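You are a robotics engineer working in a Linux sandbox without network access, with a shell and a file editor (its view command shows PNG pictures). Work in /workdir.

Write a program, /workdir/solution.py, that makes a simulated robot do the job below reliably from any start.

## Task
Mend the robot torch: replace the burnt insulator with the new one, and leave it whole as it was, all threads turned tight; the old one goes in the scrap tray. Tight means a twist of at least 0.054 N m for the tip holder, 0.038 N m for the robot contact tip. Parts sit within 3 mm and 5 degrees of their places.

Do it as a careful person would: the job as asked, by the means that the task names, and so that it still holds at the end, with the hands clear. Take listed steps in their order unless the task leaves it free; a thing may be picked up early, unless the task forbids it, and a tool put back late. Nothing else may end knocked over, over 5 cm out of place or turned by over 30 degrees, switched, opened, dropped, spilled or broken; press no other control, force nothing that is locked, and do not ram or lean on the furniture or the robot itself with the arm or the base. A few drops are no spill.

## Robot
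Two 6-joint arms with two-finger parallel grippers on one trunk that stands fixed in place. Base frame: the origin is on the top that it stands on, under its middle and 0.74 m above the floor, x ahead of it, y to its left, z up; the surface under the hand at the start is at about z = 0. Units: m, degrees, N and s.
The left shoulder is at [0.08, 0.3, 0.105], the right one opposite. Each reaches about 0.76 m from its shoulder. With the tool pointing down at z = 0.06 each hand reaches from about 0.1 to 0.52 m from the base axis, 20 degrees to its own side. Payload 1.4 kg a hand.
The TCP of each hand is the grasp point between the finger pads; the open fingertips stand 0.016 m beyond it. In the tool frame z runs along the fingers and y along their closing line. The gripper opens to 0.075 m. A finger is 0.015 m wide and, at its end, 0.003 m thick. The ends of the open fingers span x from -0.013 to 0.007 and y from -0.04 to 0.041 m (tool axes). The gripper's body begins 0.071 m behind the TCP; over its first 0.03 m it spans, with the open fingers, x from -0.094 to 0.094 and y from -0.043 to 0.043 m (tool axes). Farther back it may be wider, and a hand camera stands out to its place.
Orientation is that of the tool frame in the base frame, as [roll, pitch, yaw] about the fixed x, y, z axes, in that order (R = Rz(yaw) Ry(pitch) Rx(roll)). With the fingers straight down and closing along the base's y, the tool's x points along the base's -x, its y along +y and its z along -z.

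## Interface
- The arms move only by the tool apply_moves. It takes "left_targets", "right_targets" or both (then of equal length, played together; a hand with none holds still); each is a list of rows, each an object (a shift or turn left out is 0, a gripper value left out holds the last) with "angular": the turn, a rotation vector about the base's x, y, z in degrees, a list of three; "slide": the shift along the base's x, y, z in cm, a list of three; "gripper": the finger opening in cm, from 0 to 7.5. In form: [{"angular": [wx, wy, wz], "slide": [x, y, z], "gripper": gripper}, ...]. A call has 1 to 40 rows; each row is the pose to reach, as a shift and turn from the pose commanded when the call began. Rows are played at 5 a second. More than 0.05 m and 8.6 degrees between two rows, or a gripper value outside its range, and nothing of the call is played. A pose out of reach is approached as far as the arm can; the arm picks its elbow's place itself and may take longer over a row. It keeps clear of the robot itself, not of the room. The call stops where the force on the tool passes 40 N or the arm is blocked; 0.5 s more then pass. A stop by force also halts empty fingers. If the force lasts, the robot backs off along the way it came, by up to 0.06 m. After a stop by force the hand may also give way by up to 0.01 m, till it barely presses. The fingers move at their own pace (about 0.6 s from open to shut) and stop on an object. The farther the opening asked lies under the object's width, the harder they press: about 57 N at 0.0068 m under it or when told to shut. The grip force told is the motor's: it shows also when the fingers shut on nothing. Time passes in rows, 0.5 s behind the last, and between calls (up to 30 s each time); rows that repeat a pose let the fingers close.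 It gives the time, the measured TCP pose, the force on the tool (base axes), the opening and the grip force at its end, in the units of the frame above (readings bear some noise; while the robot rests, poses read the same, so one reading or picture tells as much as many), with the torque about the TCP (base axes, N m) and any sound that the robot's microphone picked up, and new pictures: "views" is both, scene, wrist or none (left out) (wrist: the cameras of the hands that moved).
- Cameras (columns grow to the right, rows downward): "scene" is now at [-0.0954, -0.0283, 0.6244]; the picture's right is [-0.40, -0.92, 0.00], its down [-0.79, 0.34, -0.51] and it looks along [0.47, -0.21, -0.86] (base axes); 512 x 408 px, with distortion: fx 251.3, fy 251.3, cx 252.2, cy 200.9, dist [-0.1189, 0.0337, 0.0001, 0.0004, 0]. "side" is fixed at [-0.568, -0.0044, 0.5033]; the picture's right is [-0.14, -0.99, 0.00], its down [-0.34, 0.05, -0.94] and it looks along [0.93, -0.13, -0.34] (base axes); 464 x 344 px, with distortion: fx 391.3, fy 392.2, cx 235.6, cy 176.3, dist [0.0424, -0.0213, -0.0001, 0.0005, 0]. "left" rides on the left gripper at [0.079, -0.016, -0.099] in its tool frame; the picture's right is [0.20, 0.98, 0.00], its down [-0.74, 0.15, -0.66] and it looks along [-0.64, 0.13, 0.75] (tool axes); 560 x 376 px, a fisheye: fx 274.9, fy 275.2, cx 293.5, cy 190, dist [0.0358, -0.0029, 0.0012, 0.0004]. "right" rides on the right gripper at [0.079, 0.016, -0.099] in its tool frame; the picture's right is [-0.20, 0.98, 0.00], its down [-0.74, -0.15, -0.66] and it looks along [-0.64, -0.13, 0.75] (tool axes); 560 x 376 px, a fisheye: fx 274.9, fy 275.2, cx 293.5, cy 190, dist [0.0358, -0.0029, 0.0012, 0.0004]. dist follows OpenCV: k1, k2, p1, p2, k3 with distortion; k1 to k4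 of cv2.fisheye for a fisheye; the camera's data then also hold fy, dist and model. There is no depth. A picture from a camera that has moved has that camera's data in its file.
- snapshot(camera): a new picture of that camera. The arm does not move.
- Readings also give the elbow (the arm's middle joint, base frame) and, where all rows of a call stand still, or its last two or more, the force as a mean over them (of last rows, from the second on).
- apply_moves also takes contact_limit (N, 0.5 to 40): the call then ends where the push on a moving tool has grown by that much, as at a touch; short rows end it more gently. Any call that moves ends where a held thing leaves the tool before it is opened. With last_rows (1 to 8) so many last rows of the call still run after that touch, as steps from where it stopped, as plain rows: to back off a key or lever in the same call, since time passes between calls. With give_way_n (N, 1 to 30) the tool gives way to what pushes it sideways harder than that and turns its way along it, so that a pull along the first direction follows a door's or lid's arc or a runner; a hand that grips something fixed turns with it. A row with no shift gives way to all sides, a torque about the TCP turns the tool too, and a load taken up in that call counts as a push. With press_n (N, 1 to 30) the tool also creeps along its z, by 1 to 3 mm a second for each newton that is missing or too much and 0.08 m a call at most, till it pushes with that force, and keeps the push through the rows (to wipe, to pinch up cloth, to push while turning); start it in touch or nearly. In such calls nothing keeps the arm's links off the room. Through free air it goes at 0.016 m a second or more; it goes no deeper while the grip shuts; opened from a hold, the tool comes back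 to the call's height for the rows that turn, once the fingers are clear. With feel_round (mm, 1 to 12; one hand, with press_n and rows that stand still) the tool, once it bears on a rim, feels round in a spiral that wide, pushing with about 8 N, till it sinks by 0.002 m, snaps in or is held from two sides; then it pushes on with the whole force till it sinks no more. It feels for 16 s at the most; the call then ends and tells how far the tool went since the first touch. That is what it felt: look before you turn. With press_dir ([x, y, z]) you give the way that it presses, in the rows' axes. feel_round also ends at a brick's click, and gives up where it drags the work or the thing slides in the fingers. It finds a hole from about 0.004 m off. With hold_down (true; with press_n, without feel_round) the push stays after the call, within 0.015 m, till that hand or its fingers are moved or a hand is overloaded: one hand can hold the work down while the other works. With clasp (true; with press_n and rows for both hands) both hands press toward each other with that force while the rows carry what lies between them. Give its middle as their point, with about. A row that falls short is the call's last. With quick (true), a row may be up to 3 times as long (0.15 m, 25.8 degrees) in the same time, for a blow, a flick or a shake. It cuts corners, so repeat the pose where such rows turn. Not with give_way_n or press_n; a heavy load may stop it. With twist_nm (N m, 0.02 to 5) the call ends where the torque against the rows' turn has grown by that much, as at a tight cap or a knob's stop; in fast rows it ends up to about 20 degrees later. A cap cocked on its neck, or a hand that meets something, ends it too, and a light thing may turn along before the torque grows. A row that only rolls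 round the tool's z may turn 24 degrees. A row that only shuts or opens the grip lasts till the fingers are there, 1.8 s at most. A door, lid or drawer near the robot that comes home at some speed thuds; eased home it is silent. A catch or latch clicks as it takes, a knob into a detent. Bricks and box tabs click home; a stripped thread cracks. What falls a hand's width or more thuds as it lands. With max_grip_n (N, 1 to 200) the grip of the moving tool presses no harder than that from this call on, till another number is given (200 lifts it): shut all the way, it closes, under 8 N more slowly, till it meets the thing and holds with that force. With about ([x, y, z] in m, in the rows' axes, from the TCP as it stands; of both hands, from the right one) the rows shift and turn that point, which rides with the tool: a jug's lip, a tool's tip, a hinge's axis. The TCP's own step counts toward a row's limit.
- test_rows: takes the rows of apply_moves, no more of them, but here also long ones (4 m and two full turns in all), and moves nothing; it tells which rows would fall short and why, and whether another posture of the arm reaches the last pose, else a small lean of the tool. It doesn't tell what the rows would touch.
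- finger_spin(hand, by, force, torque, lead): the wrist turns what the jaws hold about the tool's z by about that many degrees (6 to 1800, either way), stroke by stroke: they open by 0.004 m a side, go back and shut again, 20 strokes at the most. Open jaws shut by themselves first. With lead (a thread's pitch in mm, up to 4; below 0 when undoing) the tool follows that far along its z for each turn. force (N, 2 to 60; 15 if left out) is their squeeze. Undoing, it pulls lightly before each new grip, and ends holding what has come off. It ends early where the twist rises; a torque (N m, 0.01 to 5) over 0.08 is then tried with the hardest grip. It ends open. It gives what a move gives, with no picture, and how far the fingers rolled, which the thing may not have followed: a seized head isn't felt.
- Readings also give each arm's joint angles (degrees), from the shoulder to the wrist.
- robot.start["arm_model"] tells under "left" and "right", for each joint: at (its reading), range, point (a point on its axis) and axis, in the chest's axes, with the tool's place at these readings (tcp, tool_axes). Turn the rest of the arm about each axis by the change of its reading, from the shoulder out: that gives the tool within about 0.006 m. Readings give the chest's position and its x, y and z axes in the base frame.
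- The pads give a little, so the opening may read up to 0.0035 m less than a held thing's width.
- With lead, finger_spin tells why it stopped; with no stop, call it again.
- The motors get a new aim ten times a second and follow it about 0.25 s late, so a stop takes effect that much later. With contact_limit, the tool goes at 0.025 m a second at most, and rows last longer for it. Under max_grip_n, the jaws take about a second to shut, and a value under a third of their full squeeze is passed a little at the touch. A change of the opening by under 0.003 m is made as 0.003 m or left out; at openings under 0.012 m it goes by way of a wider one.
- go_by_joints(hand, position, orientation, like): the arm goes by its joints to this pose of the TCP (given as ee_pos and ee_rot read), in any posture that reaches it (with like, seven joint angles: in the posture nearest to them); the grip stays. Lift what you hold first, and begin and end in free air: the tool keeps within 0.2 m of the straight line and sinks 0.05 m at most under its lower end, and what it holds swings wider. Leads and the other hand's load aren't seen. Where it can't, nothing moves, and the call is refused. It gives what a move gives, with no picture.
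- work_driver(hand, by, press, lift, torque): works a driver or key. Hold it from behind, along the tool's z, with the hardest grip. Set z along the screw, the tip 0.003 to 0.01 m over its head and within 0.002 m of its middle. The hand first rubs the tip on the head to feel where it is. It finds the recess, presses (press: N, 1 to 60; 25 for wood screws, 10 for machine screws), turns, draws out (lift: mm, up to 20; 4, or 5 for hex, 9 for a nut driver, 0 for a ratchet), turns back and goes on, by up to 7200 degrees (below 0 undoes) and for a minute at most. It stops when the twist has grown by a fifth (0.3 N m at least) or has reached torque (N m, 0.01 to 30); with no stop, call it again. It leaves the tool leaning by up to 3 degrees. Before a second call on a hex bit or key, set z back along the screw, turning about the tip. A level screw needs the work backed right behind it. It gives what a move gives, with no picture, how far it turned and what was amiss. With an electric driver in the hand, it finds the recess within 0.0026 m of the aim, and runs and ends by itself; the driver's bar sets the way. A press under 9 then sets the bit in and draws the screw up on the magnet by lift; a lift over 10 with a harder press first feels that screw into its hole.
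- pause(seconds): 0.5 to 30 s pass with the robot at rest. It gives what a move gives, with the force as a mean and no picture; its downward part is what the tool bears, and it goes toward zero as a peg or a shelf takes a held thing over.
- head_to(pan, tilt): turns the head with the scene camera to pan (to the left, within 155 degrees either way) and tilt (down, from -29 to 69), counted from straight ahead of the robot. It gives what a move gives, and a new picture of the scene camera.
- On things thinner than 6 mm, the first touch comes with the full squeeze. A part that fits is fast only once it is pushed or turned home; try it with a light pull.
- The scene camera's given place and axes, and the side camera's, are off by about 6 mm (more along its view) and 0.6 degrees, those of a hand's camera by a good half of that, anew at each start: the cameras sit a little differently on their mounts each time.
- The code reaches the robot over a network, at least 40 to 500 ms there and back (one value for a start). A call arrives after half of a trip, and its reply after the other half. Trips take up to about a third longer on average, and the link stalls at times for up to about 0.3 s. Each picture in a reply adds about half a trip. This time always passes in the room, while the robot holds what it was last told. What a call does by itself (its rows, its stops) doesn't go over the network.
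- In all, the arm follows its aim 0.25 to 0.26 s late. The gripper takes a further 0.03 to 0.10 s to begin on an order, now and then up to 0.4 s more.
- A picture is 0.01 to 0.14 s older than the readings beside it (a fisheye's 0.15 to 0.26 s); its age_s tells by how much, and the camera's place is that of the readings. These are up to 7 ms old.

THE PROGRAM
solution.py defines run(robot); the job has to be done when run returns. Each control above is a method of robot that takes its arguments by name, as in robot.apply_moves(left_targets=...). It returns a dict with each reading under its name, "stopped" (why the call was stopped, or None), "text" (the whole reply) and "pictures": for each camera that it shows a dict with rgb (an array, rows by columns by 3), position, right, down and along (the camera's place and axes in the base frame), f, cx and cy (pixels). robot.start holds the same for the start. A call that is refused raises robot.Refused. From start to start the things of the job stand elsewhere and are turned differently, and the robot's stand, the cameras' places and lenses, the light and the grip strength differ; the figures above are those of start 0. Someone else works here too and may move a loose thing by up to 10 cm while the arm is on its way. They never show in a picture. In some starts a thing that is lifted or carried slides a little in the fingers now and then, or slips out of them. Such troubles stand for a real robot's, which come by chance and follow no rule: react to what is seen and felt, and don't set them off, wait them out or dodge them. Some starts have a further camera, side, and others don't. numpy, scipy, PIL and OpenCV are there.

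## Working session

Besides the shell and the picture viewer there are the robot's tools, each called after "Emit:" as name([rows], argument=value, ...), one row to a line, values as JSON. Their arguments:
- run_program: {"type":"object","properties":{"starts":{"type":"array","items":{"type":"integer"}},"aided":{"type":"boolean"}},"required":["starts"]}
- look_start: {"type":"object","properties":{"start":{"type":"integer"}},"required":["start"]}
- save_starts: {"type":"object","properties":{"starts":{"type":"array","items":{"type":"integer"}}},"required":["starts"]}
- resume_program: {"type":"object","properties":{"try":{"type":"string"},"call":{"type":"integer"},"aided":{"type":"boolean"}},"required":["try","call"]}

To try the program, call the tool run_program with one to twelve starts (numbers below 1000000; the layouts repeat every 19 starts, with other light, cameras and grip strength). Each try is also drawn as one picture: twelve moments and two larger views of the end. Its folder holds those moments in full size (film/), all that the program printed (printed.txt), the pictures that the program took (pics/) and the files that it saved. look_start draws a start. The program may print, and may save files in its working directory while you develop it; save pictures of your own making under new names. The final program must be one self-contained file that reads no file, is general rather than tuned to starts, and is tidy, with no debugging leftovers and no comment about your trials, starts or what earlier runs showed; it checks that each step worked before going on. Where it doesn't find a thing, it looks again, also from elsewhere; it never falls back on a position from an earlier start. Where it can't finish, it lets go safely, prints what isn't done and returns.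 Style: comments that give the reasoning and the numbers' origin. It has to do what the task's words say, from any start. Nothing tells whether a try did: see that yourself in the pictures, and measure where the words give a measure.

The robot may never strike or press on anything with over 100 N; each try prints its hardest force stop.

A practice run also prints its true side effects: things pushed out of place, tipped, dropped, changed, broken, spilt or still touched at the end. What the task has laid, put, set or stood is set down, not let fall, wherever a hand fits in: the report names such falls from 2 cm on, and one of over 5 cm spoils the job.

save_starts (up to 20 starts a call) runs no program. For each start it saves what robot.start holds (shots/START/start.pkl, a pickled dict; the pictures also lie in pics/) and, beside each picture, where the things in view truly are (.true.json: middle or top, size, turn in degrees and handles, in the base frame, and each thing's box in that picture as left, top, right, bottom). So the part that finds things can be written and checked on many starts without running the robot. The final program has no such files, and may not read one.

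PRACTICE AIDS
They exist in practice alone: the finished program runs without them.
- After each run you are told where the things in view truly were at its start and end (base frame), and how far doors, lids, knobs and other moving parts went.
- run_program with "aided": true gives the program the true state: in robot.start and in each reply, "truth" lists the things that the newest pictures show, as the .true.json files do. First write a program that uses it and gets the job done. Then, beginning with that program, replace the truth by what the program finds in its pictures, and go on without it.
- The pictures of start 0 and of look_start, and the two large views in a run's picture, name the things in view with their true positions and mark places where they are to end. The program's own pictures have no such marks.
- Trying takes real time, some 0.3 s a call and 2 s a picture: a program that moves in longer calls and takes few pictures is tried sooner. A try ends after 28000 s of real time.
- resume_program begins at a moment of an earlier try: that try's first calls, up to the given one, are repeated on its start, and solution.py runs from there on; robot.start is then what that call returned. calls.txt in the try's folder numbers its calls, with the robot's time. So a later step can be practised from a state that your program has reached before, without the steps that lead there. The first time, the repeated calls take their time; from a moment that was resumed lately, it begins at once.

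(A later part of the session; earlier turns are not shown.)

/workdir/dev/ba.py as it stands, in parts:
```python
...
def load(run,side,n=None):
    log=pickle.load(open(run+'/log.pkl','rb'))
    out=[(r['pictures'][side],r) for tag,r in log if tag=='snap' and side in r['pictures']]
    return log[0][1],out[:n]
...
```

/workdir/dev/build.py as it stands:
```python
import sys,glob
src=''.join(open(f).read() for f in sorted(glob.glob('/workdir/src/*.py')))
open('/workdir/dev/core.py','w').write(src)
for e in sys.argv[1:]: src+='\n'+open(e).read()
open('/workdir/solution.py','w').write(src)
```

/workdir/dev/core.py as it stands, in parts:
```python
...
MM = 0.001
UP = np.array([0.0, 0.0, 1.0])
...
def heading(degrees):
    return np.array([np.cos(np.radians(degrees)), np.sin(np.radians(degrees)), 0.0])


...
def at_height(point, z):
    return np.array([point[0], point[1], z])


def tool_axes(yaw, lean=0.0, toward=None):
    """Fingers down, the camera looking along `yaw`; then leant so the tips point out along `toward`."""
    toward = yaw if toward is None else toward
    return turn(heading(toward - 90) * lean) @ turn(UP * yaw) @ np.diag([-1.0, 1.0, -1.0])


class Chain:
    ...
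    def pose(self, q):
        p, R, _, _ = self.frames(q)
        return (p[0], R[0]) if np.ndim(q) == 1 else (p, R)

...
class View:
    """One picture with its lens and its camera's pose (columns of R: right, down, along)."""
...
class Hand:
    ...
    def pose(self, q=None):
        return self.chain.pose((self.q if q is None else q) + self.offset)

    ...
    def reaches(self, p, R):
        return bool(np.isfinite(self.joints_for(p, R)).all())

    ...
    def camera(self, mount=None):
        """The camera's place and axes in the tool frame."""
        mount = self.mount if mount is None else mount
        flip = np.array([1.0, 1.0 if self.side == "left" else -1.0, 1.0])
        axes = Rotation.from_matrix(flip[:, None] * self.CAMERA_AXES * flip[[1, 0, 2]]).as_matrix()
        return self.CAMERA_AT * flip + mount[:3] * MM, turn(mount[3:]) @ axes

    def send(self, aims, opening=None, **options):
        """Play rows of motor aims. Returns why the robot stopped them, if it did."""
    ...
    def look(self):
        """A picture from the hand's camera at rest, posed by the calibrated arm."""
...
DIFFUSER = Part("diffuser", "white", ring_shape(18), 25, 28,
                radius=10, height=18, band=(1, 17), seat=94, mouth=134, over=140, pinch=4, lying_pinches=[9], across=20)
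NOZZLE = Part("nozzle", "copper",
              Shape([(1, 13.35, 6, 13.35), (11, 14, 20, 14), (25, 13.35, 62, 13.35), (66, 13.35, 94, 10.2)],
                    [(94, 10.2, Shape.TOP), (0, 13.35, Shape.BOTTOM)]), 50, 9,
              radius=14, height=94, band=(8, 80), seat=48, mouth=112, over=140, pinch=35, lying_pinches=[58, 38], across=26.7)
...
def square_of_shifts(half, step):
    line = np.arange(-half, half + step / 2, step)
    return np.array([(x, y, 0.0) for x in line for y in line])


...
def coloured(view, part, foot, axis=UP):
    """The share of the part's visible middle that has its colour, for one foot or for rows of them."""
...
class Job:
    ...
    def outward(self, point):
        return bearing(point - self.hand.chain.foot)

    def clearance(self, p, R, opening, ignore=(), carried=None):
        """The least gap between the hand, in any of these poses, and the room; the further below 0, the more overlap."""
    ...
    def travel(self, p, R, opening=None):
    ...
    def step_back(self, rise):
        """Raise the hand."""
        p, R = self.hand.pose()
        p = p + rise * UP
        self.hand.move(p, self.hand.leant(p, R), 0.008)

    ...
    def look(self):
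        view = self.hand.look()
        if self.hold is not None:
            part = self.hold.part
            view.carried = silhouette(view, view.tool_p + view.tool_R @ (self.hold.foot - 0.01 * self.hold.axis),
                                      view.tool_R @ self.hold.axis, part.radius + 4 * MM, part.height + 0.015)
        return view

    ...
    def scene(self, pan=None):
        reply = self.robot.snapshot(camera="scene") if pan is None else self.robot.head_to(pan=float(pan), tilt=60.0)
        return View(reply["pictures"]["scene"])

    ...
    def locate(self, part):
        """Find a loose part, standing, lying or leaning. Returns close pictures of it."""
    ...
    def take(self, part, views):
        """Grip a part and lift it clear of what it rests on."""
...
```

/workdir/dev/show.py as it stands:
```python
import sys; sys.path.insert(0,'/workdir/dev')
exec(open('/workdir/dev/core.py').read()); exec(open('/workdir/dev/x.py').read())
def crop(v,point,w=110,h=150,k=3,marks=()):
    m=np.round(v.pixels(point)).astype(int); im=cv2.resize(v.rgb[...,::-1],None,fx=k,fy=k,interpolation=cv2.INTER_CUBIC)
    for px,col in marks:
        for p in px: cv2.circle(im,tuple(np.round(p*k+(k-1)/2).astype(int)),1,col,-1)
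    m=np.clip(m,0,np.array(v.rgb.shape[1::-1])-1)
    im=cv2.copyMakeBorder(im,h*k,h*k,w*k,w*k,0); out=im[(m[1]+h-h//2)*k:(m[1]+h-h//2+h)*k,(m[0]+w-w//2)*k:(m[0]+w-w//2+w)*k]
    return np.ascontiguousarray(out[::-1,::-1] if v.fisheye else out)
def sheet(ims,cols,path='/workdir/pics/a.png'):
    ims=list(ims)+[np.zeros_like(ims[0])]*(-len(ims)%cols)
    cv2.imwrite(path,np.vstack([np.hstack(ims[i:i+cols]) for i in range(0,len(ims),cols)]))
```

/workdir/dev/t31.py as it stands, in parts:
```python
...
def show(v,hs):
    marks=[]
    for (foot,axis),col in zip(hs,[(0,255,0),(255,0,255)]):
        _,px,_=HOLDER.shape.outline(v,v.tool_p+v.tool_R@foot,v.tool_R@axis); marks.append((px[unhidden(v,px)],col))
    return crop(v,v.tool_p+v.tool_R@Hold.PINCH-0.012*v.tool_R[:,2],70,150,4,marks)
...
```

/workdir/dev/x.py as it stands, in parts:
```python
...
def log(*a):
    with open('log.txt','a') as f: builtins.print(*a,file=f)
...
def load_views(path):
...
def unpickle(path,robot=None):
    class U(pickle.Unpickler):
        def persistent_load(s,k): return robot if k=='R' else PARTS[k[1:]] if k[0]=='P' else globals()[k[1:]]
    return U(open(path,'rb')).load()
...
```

View /workdir/pics/a.png

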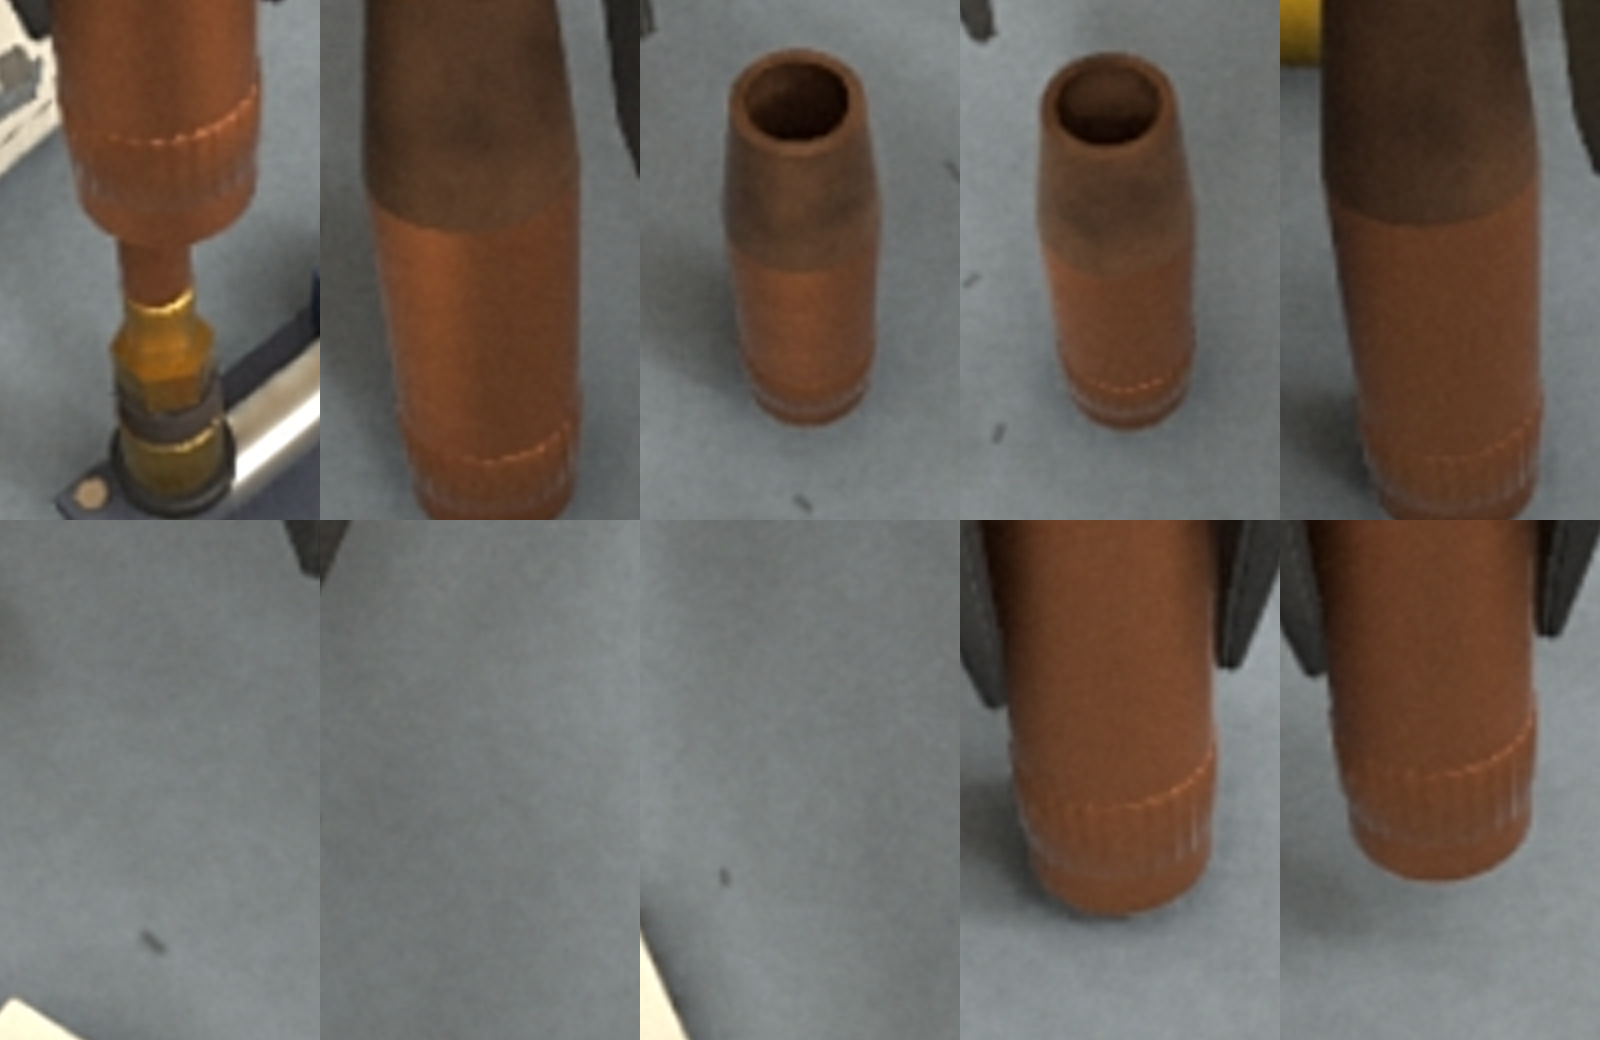

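```bash
cd /workdir; head -24 runs/024_start6/log.txt | cut -c1-200; ls runs/024_start6; sed -n 1,75p src/e_room.py
```

```text
0 find the torch and the parts (call 0, real 0s)
  [27|49s] offset [-0.    0.4  -1.22  0.77 -1.01 -0.17] mount [ 2.89  0.87 -1.08 -0.61 -0.26 -0.03] torch [386.39 263.31   0.  ] [0.384, 0.267, 0.095] cloud 174
1 take off the nozzle (call 27, real 90s)
  [31|63s] grip nozzle w=26.3 lean 14.2 tilt 0 yaw -0 at [386.4  263.34  48.  ]
    ![32] t=65.8 ['heard: pop']
  [34|70s] hold nozzle d=[-0.08 -0.13 -1.03] a=[-0.11 -1.25] s=0.90 *[0.383, 0.267, 0.192] y-135.0 t1
  [36|76s] hold nozzle d=[-0.16 -0.13 -0.47] a=[-0.22 -1.68] s=0.85 *[0.248, 0.27, 0.08] y-93.0 t0
  [38|80s] hold nozzle d=[-0.21 -0.1  -0.47] a=[-0.24 -1.49] s=0.81 *[0.247, 0.271, 0.051] y-93.0 t0
  [40|83s] let go at [250.25 268.05   0.  ] r=0.19
2 take off the diffuser (call 42, real 152s)
>>> Trying again: the fingers did not close on the diffuser.
>>> Trying again: the fingers did not close on the diffuser.
>>> Trying again: the fingers did not close on the diffuser.
>>> Trying again: the fingers did not close on the diffuser.
>>> Trying again: the fingers did not close on the diffuser.
>>> Trying again: the fingers did not close on the diffuser.
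>>> Trying again: the fingers did not close on the diffuser.
>>> Trying again: the fingers did not close on the diffuser.
>>> Trying again: the fingers did not close on the diffuser.
>>> Trying again: the fingers did not close on the diffuser.
>>> Trying again: the fingers did not close on the diffuser.
>>> Trying again: the fingers did not close on the diffuser.
>>> Trying again: the fingers did not close on the diffuser.
>>> Trying again: the fingers did not close on the diffuser.
1.ck
2.ck
all.views
calls.txt
film
film.png
log.txt
pics
printed.txt
send.pkl
solution.py


# ---------------------------------------------------------------- the things

class Part:
    """A round part of the torch. Lengths are given in mm, from pictures of the parts, and kept in m.

    `band` is the stretch of it that has its colour, `seat` the height of its foot on the whole torch,
    `mouth` that of the edge that it must pass on its way there and `over` the top of what it goes onto.
    The fingertips hold it `pinch` above its foot, where it is `across` wide, with `squeeze` newtons;
    when it lies, they take it at one of `lying_pinches`, and its axis rises by `slope`. Let go within
    `steady` degrees of upright, it comes to stand (a little over half the angle at which it tips).
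    """

    def __init__(self, name, colour, shape, squeeze, steady, slope=0.0, **lengths):
        self.name, self.colour, self.shape = name, colour, shape
        self.squeeze, self.steady, self.slope = squeeze, steady, slope
        for key, length in lengths.items():
            setattr(self, key, np.multiply(length, MM))
        self.waist = self.lying_pinches[0]  # the point of its axis that lies half its width above the table

    def lying(self, foot, axis):
        """Foot and axis when it lies on the table, at this place and in this direction."""
        axis = unit(heading(bearing(axis)) + self.slope * UP)
        return at_height(foot, self.across / 2 - axis[2] * self.waist), axis

    def levelled(self, foot, axis):
        """A fit tells a lying part's slope to about 3 degrees; near the slope on a table, that is the better guess."""
        new = self.lying(foot, axis)[1] if abs(axis[2] - self.slope) < 0.1 else axis
        return foot + (axis - new) * self.waist, new


def ring_shape(height):
    return Shape([(0, 10, height, 10)], [(height, 10, Shape.TOP), (height, 6.5, Shape.BORE), (0, 10, Shape.BOTTOM)])


INSULATOR = dict(radius=10, height=12, band=(1, 11), seat=70, mouth=82, over=82, pinch=3, lying_pinches=[6], across=20)
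BURNT = Part("burnt insulator", "dark", ring_shape(12), 25, 35, **INSULATOR)
FRESH = Part("new insulator", "red", ring_shape(12), 25, 35, **INSULATOR)
DIFFUSER = Part("diffuser", "white", ring_shape(18), 25, 28,
                radius=10, height=18, band=(1, 17), seat=94, mouth=134, over=140, pinch=4, lying_pinches=[9], across=20)
NOZZLE = Part("nozzle", "copper",
              Shape([(1, 13.35, 6, 13.35), (11, 14, 20, 14), (25, 13.35, 62, 13.35), (66, 13.35, 94, 10.2)],
                    [(94, 10.2, Shape.TOP), (0, 13.35, Shape.BOTTOM)]), 50, 9,
              radius=14, height=94, band=(8, 80), seat=48, mouth=112, over=140, pinch=35, lying_pinches=[58, 38], across=26.7)
# The tip stays in its holder: 9 mm of thread, a hexagon 17 across and 12 high, a neck, and the tip from 40 up.
# It is carried by the neck, where it can slide a long way before it leaves the fingers, and stood in the diffuser.
HOLDER = Part("tip holder", "copper",
              Shape([(24, 6.1, 38, 6.1), (41, 6, 59, 6), (61, 5.7, 67, 3.4)],
                    [(67, 3.4, Shape.TOP), (40, 6.05, Shape.SEAM), (9, 9.1, Shape.BOTTOM)]), 45, 7, -0.06,
              radius=10, height=67, band=(42, 64), seat=73, mouth=82, over=82, pinch=25, lying_pinches=[52, 15], across=12.2)
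HEXAGON = 17 * MM
TRAY_AREA, TRAY_FLOOR = 0.011, 0.004


def colours(view):
    """Masks of a picture's colours, judged against the grey table top so that the light drops out."""
    if not hasattr(view, "colours"):
        rgb = cv2.GaussianBlur(view.rgb.astype(np.float32), (0, 0), 0.8) + 1
        h, w = rgb.shape[:2]
        grid = np.dstack(np.meshgrid(np.arange(w), np.arange(h)))
        free = view.shows(grid, 0) & ~view.hidden
        level = np.log(rgb)
        tint = level[..., [0, 2]] - level[..., 1:2]
        spots = view.on_plane(grid[::4, ::4], 0.0)
        table = (free & (np.abs(tint).max(2) < 0.16) & (rgb[..., 1] > 45))[::4, ::4]
        table &= np.linalg.norm(spots - [0.25, 0.0, 0.0], axis=2) < 0.55
        grey = np.median(level[::4, ::4][table], 0) if table.sum() > 20 else np.log([110.0] * 3)
        r, g, b = np.moveaxis(level - grey, 2, 0)
        hue, rich, light = np.degrees(np.arctan2(g - b, r - g)), np.hypot(r - g, g - b), np.exp(g)
        # Measured hues: insulator 11, nozzle and tip 42 to 46, brass 70, tray 78; their richness is 0.65 and more.
        masks = {"red": (np.abs(hue) < 26) & (rich > 0.5) & (r > -1.2),
                 "copper": (hue > 28) & (hue < 57) & (rich > 0.52) & (r > -1.2),
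                 "yellow": (hue > 68) & (hue < 95) & (rich > 0.9) & (r > -0.4),
                 "washed yellow": (hue > 60) & (hue < 100) & (rich > 0.4) & (r > -0.4),  # with a sheen on it
```

```bash
cd /workdir; cat dev/e6.py; sed -n 75,310p src/e_room.py; grep -n "def tool_axes" -A12 src/a_geom.py
```

```text
DEV.update(resume='024_start6', first=2, last=3)
def _exp(j,part,leave):
    f=j.feet[NOZZLE]
    def tr(): log('   ',[(t['name'],t.get('centre'),t.get('tilt')) for t in j.robot.last['truth'] if 'diff' in t['name'] or 'nozzle' in t['name']])
    # camera straight over the nozzle's mouth
    at,axes=j.hand.camera()
    for lean in (0,10,20):
        R=tool_axes(j.outward(f),lean); p=at_height(f,0.27)-R@at
        if j.hand.reaches(p,R): j.travel(p,R); j.look(); tr(); break
    j.take(NOZZLE,j.locate(NOZZLE)); tr()
    j.step_back(0.03); j.look(); tr()
    j.hand.robot.snapshot(camera='scene'); tr()
Job.shift=_exp
Job.withdraw=lambda j:None
                 "washed yellow": (hue > 60) & (hue < 100) & (rich > 0.4) & (r > -0.4),  # with a sheen on it
                 "white": (light > 1.15 * cv2.blur(light, (41, 41))) & (light > 0.7) & (rich < 0.35),
                 "pale": (light > 0.62) & (rich < 0.35),
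                 "dark": (light < 0.55) & (rich < 0.5) & (r > g),
                 "shade": (light < 0.58) & (rich < 0.3),
                 "table": (rich < 0.11) & (light > 0.58) & (light < 1.45)}
        view.colours = {name: mask & free for name, mask in masks.items()}
        view.colours["seen"] = free
    return view.colours


def looked_up(view, mask, points):
    """The mask's value at the pixels of points; False outside the picture."""
    pixels = view.pixels(points)
    inside = view.shows(pixels, 1) & ((points - view.p) @ view.R[:, 2] > 0.5 * np.linalg.norm(points - view.p, axis=-1))
    u, v = np.moveaxis(np.where(inside[..., None], np.round(pixels), 0).astype(int), -1, 0)
    return mask[v, u] & inside


def blobs(view, colour, z, area):
    """Patches of a colour with about this area (m2), lying on the table or in the tray: their places at height z.

    The best come first. The ground round them tells the real parts from those printed on the leaflet.
    """
    masks = colours(view)
    _, _, stats, middles = cv2.connectedComponentsWithStats(masks[colour].astype(np.uint8))
    around = np.array([heading(a) * r for a in range(0, 360, 15) for r in np.sqrt(area) + np.array([0.01, 0.025, 0.04])])
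    found = []
    for pixels, middle in zip(stats[1:, cv2.CC_STAT_AREA], middles[1:]):
        point = view.on_plane(middle, z)
        size = pixels * (norm(point - view.p) / view.focal[0]) ** 2 / area
        if 0.15 < size < 3 and norm(point[:2]) < 0.8:
            ring = at_height(point, 0.0) + around
            ground = masks["table"] | (masks["yellow"] & (colour != "yellow"))
            bare = looked_up(view, ground, ring).sum() / (looked_up(view, masks["seen"], ring).sum() + 5)
            if bare > 0.2:
                found.append((min(size, 1 / size) * min(bare, 0.5), point))
    return [point for _, point in sorted(found, key=lambda f: -f[0])]


def square_of_shifts(half, step):
    line = np.arange(-half, half + step / 2, step)
    return np.array([(x, y, 0.0) for x in line for y in line])


def part_blobs(view, part, z):
    """Where a part may have the middle of its colour, if that is at height z."""
    return blobs(view, part.colour, z, 2 * part.radius * max(np.ptp(part.band) * 0.8, 2 * part.radius))


def coloured(view, part, foot, axis=UP):
    """The share of the part's visible middle that has its colour, for one foot or for rows of them."""
    toward = unit(np.cross(axis, np.cross(view.p - np.atleast_2d(foot).mean(0), axis)))
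    line = np.linspace(*part.band, 9)[:, None] * axis
    points = foot[..., None, :] + np.vstack([line + turn(axis * a) @ toward * part.across * 0.35 for a in (-30, 30)])
    masks = colours(view)
    colour = "pale" if part.colour == "white" else part.colour  # white is grey in the hand's shadow
    return looked_up(view, masks[colour], points).sum(-1) / (looked_up(view, masks["seen"], points).sum(-1) + 1)


def best_place(view, part, foot, shifts, axis=UP):
    """(score, foot) of the shifted place where outline and colour agree best with the picture."""
    score = search_shape([view], part.shape, foot, shifts, axis) + 0.5 * coloured(view, part, foot + shifts, axis)
    return score.max(), foot + shifts[score.argmax()]


def refit(views, part, foot, axis, shift, tilt=0.01):
    """fit_shape for a part; where the colour is wrong, none of the outline counts."""
    foot, axis, share = fit_shape(views, part.shape, foot, axis, part.pinch, shift, tilt)
    return foot, axis, share * (np.mean([coloured(view, part, foot, axis) for view in views]) > 0.3)


def sight(views, part, foot, half):
    """The foot of a part that stands upright within `half` of there, at that height; None if it doesn't."""
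    shifts = square_of_shifts(half, max(0.7 * MM, half / 20))
    foot = foot + shifts[search_shape(views, part.shape, foot, shifts).argmax()]
    foot, _, share = refit(views, part, foot, UP, (3, 3, 0.6))
    return foot if share > 0.5 else None


def find_pose(views, part, point, floor):
    """(foot, axis, share of the outline found) of a part whose colour shows at this point in the last view.

    It may stand on the level `floor`, lie on the table in any direction, or lean on something.
    The other views tell how far it is from the camera.
    """
    view, shifts = views[-1], square_of_shifts(0.012 + part.height / 10, 1.3 * MM)

    def guess(axis):
        low_end = part.height * (axis[2] < 0)
        z = axis[2] * (part.band.mean() - low_end) + (floor if axis is UP else part.across / 2 * norm(axis[:2]))
        foot = view.on_plane(view.pixels(point), z) - axis * part.band.mean()
        return *best_place(view, part, foot, shifts, axis), axis

    def fitted(_, foot, axis):
        nearer = np.arange(-12, 30)[:, None] * MM * unit(view.p - foot - axis * part.band.mean())
        foot = foot + nearer[search_shape(views, part.shape, foot, nearer, axis).argmax()]
        return refit(views, part, foot, axis, (3, 3, 3), 0.01 if axis is UP else 5)

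    best = fitted(*guess(UP))
    for rises in ((0,), (-30, -15, 15, 30, 50)):
        if best[2] < 0.72:
            # Steps that move the part's ends by about 2 mm.
            guesses = [guess(turn(heading(a - 90) * rise) @ heading(a))
                       for a in np.arange(0, 360, min(15, 0.3 / part.height)) for rise in rises]
            fits = [fitted(*g) for g in sorted(guesses, key=lambda g: -g[0])[:4 + 2 * len(rises)]]
            # The more poses are tried, the better the best of them fits by chance.
            best = max([best] + [fit for fit in fits if fit[2] > best[2] + 0.02 * len(rises)], key=lambda fit: fit[2])
    return best


def in_tray(view, point):
    """Whether the picture shows the tray's yellow all round a point."""
    circle = point + np.array([0.022 * heading(a) for a in range(0, 360, 20)])
    seen = looked_up(view, colours(view)["seen"] & ~view.carried, circle)
    return looked_up(view, colours(view)["washed yellow"], circle)[seen].sum() > 0.7 * seen.sum()


def intersect(sightings, z):
    """The foot that best suits (view, foot) pairs and a height known to 0.7 mm.

    The first joint's play shifts each view by about 0.8 mm. The last view is that of the arm as
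    it stands, so it counts most.
    """
    H = np.outer(UP, UP) / 0.7 ** 2
    g = H @ UP * z
    for k, (view, foot) in enumerate(sightings):
        ray = unit(foot - view.p)
        across = (np.eye(3) - np.outer(ray, ray)) / (0.25 if k == len(sightings) - 1 else 0.8) ** 2
        H, g = H + across, g + across @ foot
    return np.linalg.solve(H, g)


def silhouette(view, feet, axis, radius, height):
    """A mask of a cylinder in a picture, or of the hull of several."""
    out = unit(np.cross(axis, [0.3, 0.9, 0.1]))
    circle = turn(np.arange(0, 360, 30.0)[:, None] * axis) @ out * radius
    points = np.vstack([foot + axis * z + circle for foot in np.atleast_2d(feet) for z in (0, height)])
    mask = np.zeros(view.rgb.shape[:2], np.uint8)
    if ((points - view.p) @ view.R[:, 2]).min() > 0.01:
        cv2.fillConvexPoly(mask, cv2.convexHull(np.round(view.pixels(points)).astype(np.int32)), 1)
    return mask > 0


def beside(points, feet):
    """Each point's level distance from the nearest of one or more feet."""
    return np.min([np.linalg.norm((points - foot)[..., :2], axis=-1) for foot in np.atleast_2d(feet)], 0)


class Room:
    """What the hand must keep clear of: upright posts, points on tall things, and a map of the bare table."""

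    CELL = 4 * MM
    CORNER = np.array([-0.2, -0.8])
    LOW = 0.027  # whatever covers the table is taken to be as high as the tray,
    CLAMP, CLAMP_REACH = 0.05, 0.125  # but near the torch as high as its clamp

    def __init__(self):
        self.cells = np.dstack([*np.meshgrid(np.arange(260.0), np.arange(400.0), indexing="ij"), np.zeros((260, 400))])
        self.cells[..., :2] = self.CORNER + self.cells[..., :2] * self.CELL
        self.bare = np.zeros((260, 400), bool)
        self.posts = {}  # name: (foot, radius, top); a lying part has a row of feet
        self.cloud = None
        self.to_low = self.to_clamp = np.zeros((260, 400))

    def add_points(self, points):
        """Keep the calibration's points that lie on something tall, such as the leaflet. Lone ones are mismatches."""
        points = points[(points[:, 2] > 0.06) & (beside(points, self.posts["torch"][0]) > 0.07)]
        if len(points) > 2:
            points = points[cKDTree(points).query(points, 3)[0][:, 2] < 0.03]
        self.cloud = cKDTree(points) if len(points) else None

    def add_views(self, views, found=None):
        """Where these pictures show the table steeply enough, it is bare if one of them says so.

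        What hides behind a post stays as it was known, except round the post of a part just `found`,
        which earlier pictures will have put on the map as clutter.
        """
        if found is not None:
            self.bare |= beside(self.cells, self.posts[found][0]) < found.radius + 0.012
        seen, bare = np.zeros_like(self.bare), np.zeros_like(self.bare)
        for view in views:
            masks = colours(view)
            grain = np.ones((7, 7) if view.fisheye else (5, 5), np.uint8)
            # Thin grey strips are the torch's steel, not the table.
            table = cv2.morphologyEx(masks["table"].astype(np.uint8), cv2.MORPH_OPEN, grain) > 0
            behind = ~masks["seen"] | view.carried
            for feet, radius, top in self.posts.values():
                behind |= silhouette(view, feet * [1, 1, 0], UP, radius + 4 * MM, top + 4 * MM) & ~table
            # Shadows can't be told from dark things, so they leave the map as it is.
            behind = cv2.dilate((behind | masks["shade"]).astype(np.uint8), grain) > 0
            steep = beside(self.cells, view.p) < 2 * view.p[2]
            seen |= steep & looked_up(view, ~behind, self.cells)
            # The tray's floor is where its yellow shows at both the floor's and the rim's height, 8 mm from its walls.
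            inside = np.all([looked_up(view, masks["yellow"], self.cells + z * UP) for z in (0, self.LOW)], 0)
            bare |= steep & (looked_up(view, table, self.cells) | binary_erosion(inside, np.ones((5, 5))))
        covered = cv2.morphologyEx((seen & ~bare).astype(np.uint8), cv2.MORPH_OPEN, np.ones((2, 2), np.uint8)) > 0
        self.bare = np.where(seen | bare, ~covered, self.bare)
        near = beside(self.cells, self.posts["torch"][0]) < self.CLAMP_REACH
        self.to_low = distance_transform_edt(self.bare) * self.CELL
        self.to_clamp = distance_transform_edt(self.bare | ~near) * self.CELL

    def on_map(self, values, points):
        return sample(values, ((points[..., :2] - self.CORNER) / self.CELL)[..., ::-1])

    def gaps(self, points, ignore=()):
        """Each point's distance from the nearest thing; 0 inside it."""
        above = lambda top: np.maximum(points[..., 2] - top, 0)
        gap = np.minimum(np.hypot(self.on_map(self.to_low, points), above(self.LOW)),
                         np.hypot(self.on_map(self.to_clamp, points), above(self.CLAMP)))
        for name, (feet, radius, top) in self.posts.items():
            if name not in ignore:
                gap = np.minimum(gap, np.hypot(np.maximum(beside(points, feet) - radius, 0), above(top)))
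        if self.cloud is not None:
            gap = np.minimum(gap, np.maximum(self.cloud.query(points, distance_upper_bound=0.1)[0] - 0.02, 0))
        return gap


def hand_points(opening):
    """Points all over the hand, in its frame: fingers that widen to their rail, the body and the camera's bracket."""
    points = []
    for z in (16, 8, 0, -10, -20, -30, -42, -54):
        back, thick = np.interp(z, (-54, -38, 16), (-92, -56, -7)), np.interp(z, (-54, -12, 16), (25, 8, 3))
        points += [(x, side * (opening / MM / 2 + y), z) for x in np.linspace(back, 7, int((7 - back) / 15) + 2)
                   for side in (-1, 1) for y in (0, thick)]
    points += [(x, y, -66) for x in np.linspace(-94, 94, 13) for y in np.linspace(-52, 52, 8)]
    points += [(x, y, z) for x in (-94, -45, 0, 50, 105) for y in (-52, -17, 17, 52) for z in (-95, -130)]
    return np.array(points) * MM
66:def tool_axes(yaw, lean=0.0, toward=None):
67-    """Fingers down, the camera looking along `yaw`; then leant so the tips point out along `toward`."""
68-    toward = yaw if toward is None else toward
69-    return turn(heading(toward - 90) * lean) @ turn(UP * yaw) @ np.diag([-1.0, 1.0, -1.0])
70-
71-
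72-class Chain:
73-    """An arm's nominal kinematics over its six real joints (the model's third one is a dummy)."""
74-
75-    JOINTS = [0, 1, 3, 4, 5, 6]
76-
77-    def __init__(self, start, side):
78-        model = start["arm_model"][side]
```

```bash
cd /workdir; cat > dev/e8.py <<'E'
DEV.update(resume='029_start10', first=2, last=3)
def _exp(j,part,leave):
    f=j.feet[NOZZLE]
    def tr(m): log('   ',m,[(t['name'],t.get('centre'),t.get('tilt')) for t in j.robot.last['truth'] if 'diff' in t['name'] or 'nozzle' in t['name']])
    at,axes=j.hand.camera()
    for z in (0.2,0.22,0.24,0.27):
      for lean in (-25,-20,-15,-10):
        R=tool_axes(j.outward(f),lean); p=at_height(f,z)-R@at
        if j.hand.reaches(p,R) and j.clearance(p,R,0.04)>0.01: j.travel(p,R); j.look(); tr(('above',z,lean)); break
      else: continue
      break
    j.take(NOZZLE,j.locate(NOZZLE)); tr('taken')
    j.look(); tr('look')
    h=j.hand
    # lay the nozzle over so that the head sees into its foot
    j.step_back(0.08)
    p,R=h.pose()
    for lean in (75,65,55):
        R2=tool_axes(j.outward(p),lean); p2=p+0.05*heading(j.outward(p))+0.04*UP
        if h.reaches(p2,R2): break
    j.look(); tr('high')
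    j.scene(); tr('scene')
Job.shift=_exp
Job.withdraw=lambda j:None
E
python3 dev/build.py dev/x.py dev/e8.py
```

```text
(no output)
```

Emit:
resume_program(try="029_start10", call=44, aided=true)

```text
start 10: the program ran to its end; ended at 115 s after 14 calls; force stops 0; side effects: rt nozzle is still touched; picture: runs/030_start10/film.png
truly, at the start (base frame, m): new insulator middle [0.267, -0.253, 0.006], turned -152.0 degrees; robot contact tip middle [0.334, -0.217, 0.123], turned -45.0 degrees; long gas nozzle middle [0.334, -0.217, 0.095], turned -45.0 degrees; scrap top [0.54, -0.396, 0.004], turned -30.0 degrees; magnifying glass middle [0.239, 0.395, 0.009], turned -20.0 degrees; scrap tray middle [0.54, -0.396, 0.013], turned -30.0 degrees; leaflet middle [0.621, -0.15, 0.133], turned -33.0 degrees; parts block middle [0.143, -0.082, 0.009], turned -32.0 degrees
truly, at the end (base frame, m): new insulator middle [0.267, -0.253, 0.006], turned -152.0 degrees; gas diffuser middle [0.251, -0.112, 0.009], turned -17.0 degrees; tip holder middle [0.334, -0.217, 0.093], turned -45.0 degrees; robot contact tip middle [0.334, -0.217, 0.123], turned -45.0 degrees; long gas nozzle middle [0.253, -0.112, 0.145], turned -17.0 degrees; burnt insulator middle [0.334, -0.217, 0.076], turned -45.0 degrees; scrap top [0.54, -0.396, 0.004], turned -30.0 degrees; magnifying glass middle [0.239, 0.395, 0.009], turned -20.0 degrees; parts block middle [0.143, -0.082, 0.009], turned -32.0 degrees; leaflet middle [0.621, -0.15, 0.133], turned -33.0 degrees; scrap tray middle [0.54, -0.396, 0.013], turned -30.0 degrees
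The torch is mended.
```

```bash
cd /workdir; cat runs/030_start10/log.txt | cut -c1-250;  cat > dev/t10.py <<'E'
exec(open('/workdir/dev/show.py').read())
vs=load_views('runs/030_start10/all.views')
print([v.n for v in vs])
ims=[crop(v,np.array((254,-102,z))*MM,120,170,3) for v,z in zip(vs,(80,50,50,50,20,20,0,0))]
sheet(ims,4)
L=pickle.load(open('runs/029_start10/send.pkl','rb'))
for e in L:
    if 54<=e['n']<=66: print(e['n'],e['p']*1000,e['F'],round(e['w']*1000,1),e['stop'])
E
python3 dev/t10.py
```

```text
2 take off the diffuser (call 44, real 0s)
  [48|97s] inspect nozzle at [ 254.45 -102.05   44.  ] -> foot [ 253.95 -101.96    0.  ] axis [ 0. -0.  1.] share 0.97 *[0.253, -0.11, 0.047] y-18.0 t0
  [52|106s] grip nozzle w=26.5 lean 14.2 tilt 0 yaw -0 at [ 254.19 -101.35    0.35]
  [54|108s] hold nozzle d=[ 0.35 -0.05 -0.01] a=[-0.14 -1.08] s=0.85 *[0.251, -0.112, 0.067] y-18.0 t1
    taken [('gas diffuser', [0.251, -0.112, 0.009], 0), ('long gas nozzle', [0.251, -0.112, 0.067], 1)]
    look [('gas diffuser', [0.251, -0.112, 0.009], 0), ('long gas nozzle', [0.251, -0.112, 0.067], 1)]
    high [('gas diffuser', [0.251, -0.112, 0.009], 0), ('long gas nozzle', [0.253, -0.112, 0.145], 1)]
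    scene [('gas diffuser', [0.251, -0.112, 0.009], 0), ('long gas nozzle', [0.253, -0.112, 0.145], 1)]
>>> The torch is mended.
end real 46s cpu 1s mem 140MB
[46, 48, 50, 54, 55, 57]
54 [ 252.15 -103.44   66.73] [-0.5  0.  -0.8] 40.6 None
55 [ 252.15 -103.53   66.73] [-0.1 -0.9 -0.6] 40.6 None
56 [ 251.81 -103.81   51.1 ] [-0.6  0.4 -1.4] 40.6 None
57 [ 252.08 -103.93   51.22] [-0.3 -1.1  0.7] 26.5 None
58 [ 249.85 -106.24   68.93] [-0.6 -0.2 -1.7] 26.5 None
59 [ 249.83 -106.26   69.05] [-0.4  0.1 -1.5] 26.5 None
60 [ 356.32 -349.14   84.03] [-1.5  0.3 -2.6] 26.5 None
61 [ 356.32 -349.14   84.03] [-0.9 -0.2 -1.1] 26.5 None
62 [ 358.05 -349.68   55.66] [ 1.8 -1.  -1. ] 26.5 None
63 [ 357.93 -349.65   55.62] [ 1.  -1.  -0.2] 26.5 None
64 [ 357.72 -349.64   51.28] [1.4 0.1 2.4] 26.5 None
65 [ 358.04 -349.72   51.24] [-0.1 -0.8  0.3] 40.6 None
66 [ 359.24 -350.07   77.27] [1.4 0.5 1.1] 40.6 None
```

View /workdir/pics/a.png

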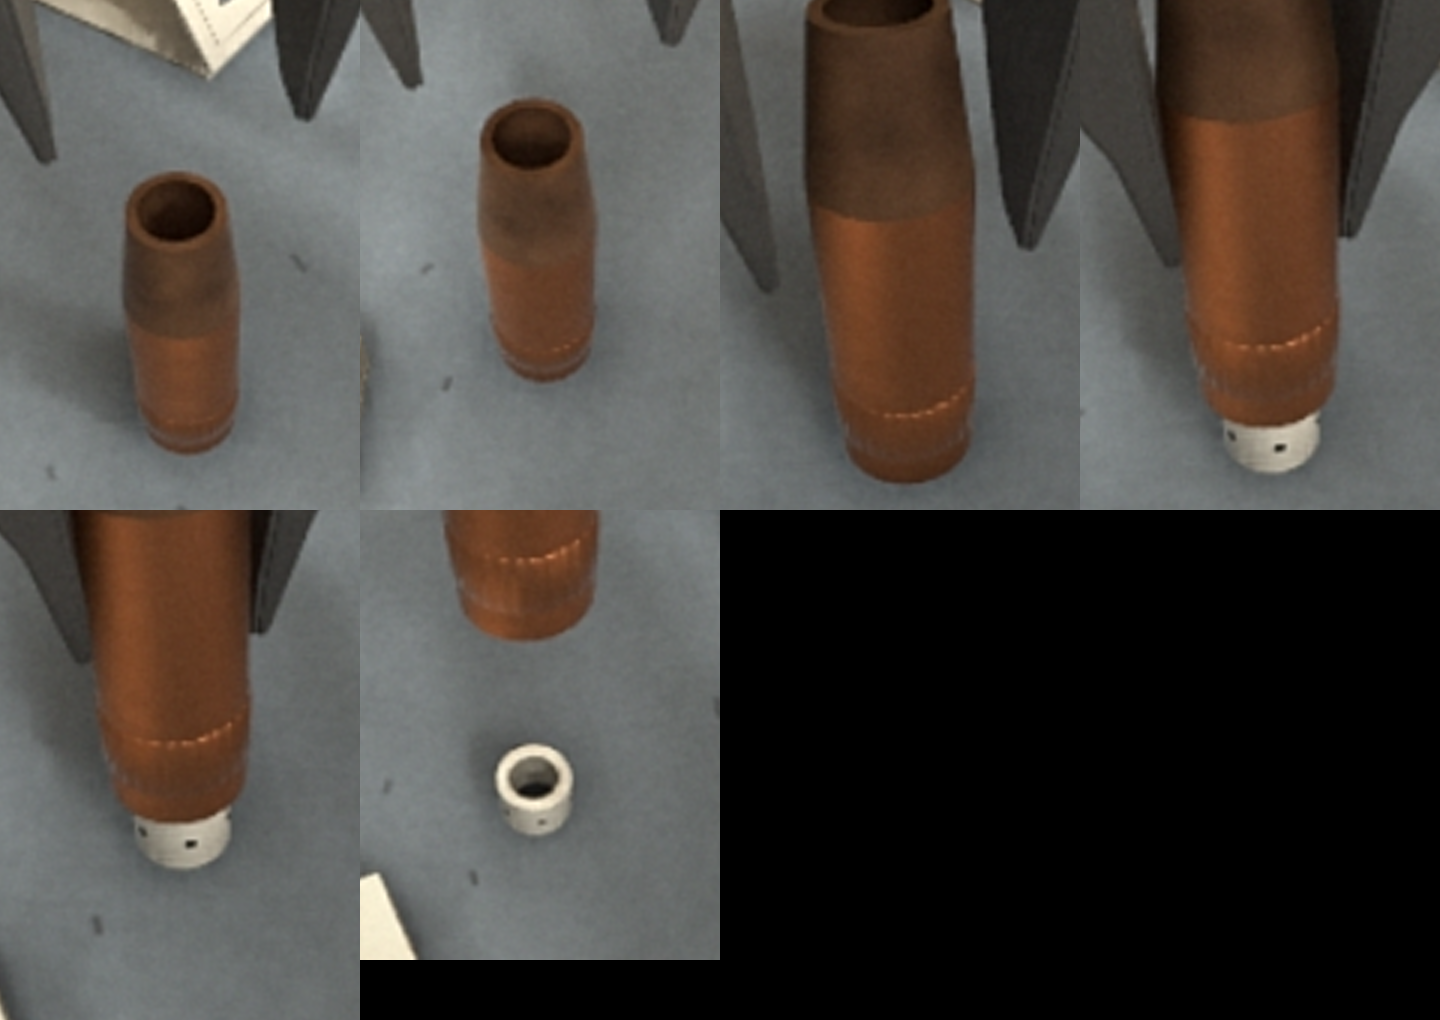

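```bash
cd /workdir; cat > dev/t11.py <<'E'
exec(open('/workdir/dev/show.py').read())
import glob,os
out=[];ims=[]
for d in sorted(glob.glob('runs/*/all.views')):
    d=os.path.dirname(d)
    if not os.path.exists(d+'/1.ck'): continue
    try: n,st=unpickle(d+'/1.ck')
    except Exception as e: print(d,e); continue
    torch=st['torch']; v=None
    with open(d+'/all.views','rb') as f:
        while f.peek(1):
            x=pickle.load(f)
            if isinstance(x,dict) and x.get('held') and x['held'][0]=='nozzle': v=x; break
    if v is None: continue
    v['hidden']=np.unpackbits(v['hidden']).reshape(v['rgb'].shape[:2])>0
    w=View.__new__(View); w.__dict__.update(v); w.carried=np.zeros_like(w.hidden)
    foot=at_height(torch,DIFFUSER.seat)
    c=coloured(w,DIFFUSER,foot)
    cs=coloured(w,DIFFUSER,foot+square_of_shifts(2*MM,MM)).max()
    out.append((round(float(c),2),round(float(cs),2),d[5:])); ims.append((c,crop(w,foot+0.01*UP,60,90,3)))
out.sort(); print(len(out),out[:14],out[-3:])
ims.sort(key=lambda a:a[0]); sheet([i for _,i in ims[:16]],8)
E
python3 dev/t11.py
```

```text
60 [(0.0, 0.11, '024_start6'), (0.0, 0.16, '029_start10'), (0.79, 0.95, '026_start7'), (0.84, 0.95, '024_start10'), (0.84, 0.95, '024_start11'), (0.84, 0.95, '024_start4'), (0.84, 0.95, '026_start5'), (0.84, 0.95, '027_start0'), (0.84, 0.95, '027_start15'), (0.84, 0.95, '027_start3'), (0.84, 0.95, '027_start4'), (0.84, 0.95, '027_start8'), (0.84, 0.95, '029_start1016'), (0.84, 0.95, '029_start2')] [(0.95, 0.95, '029_start16'), (0.95, 0.95, '029_start18'), (0.95, 0.95, '029_start5')]
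```

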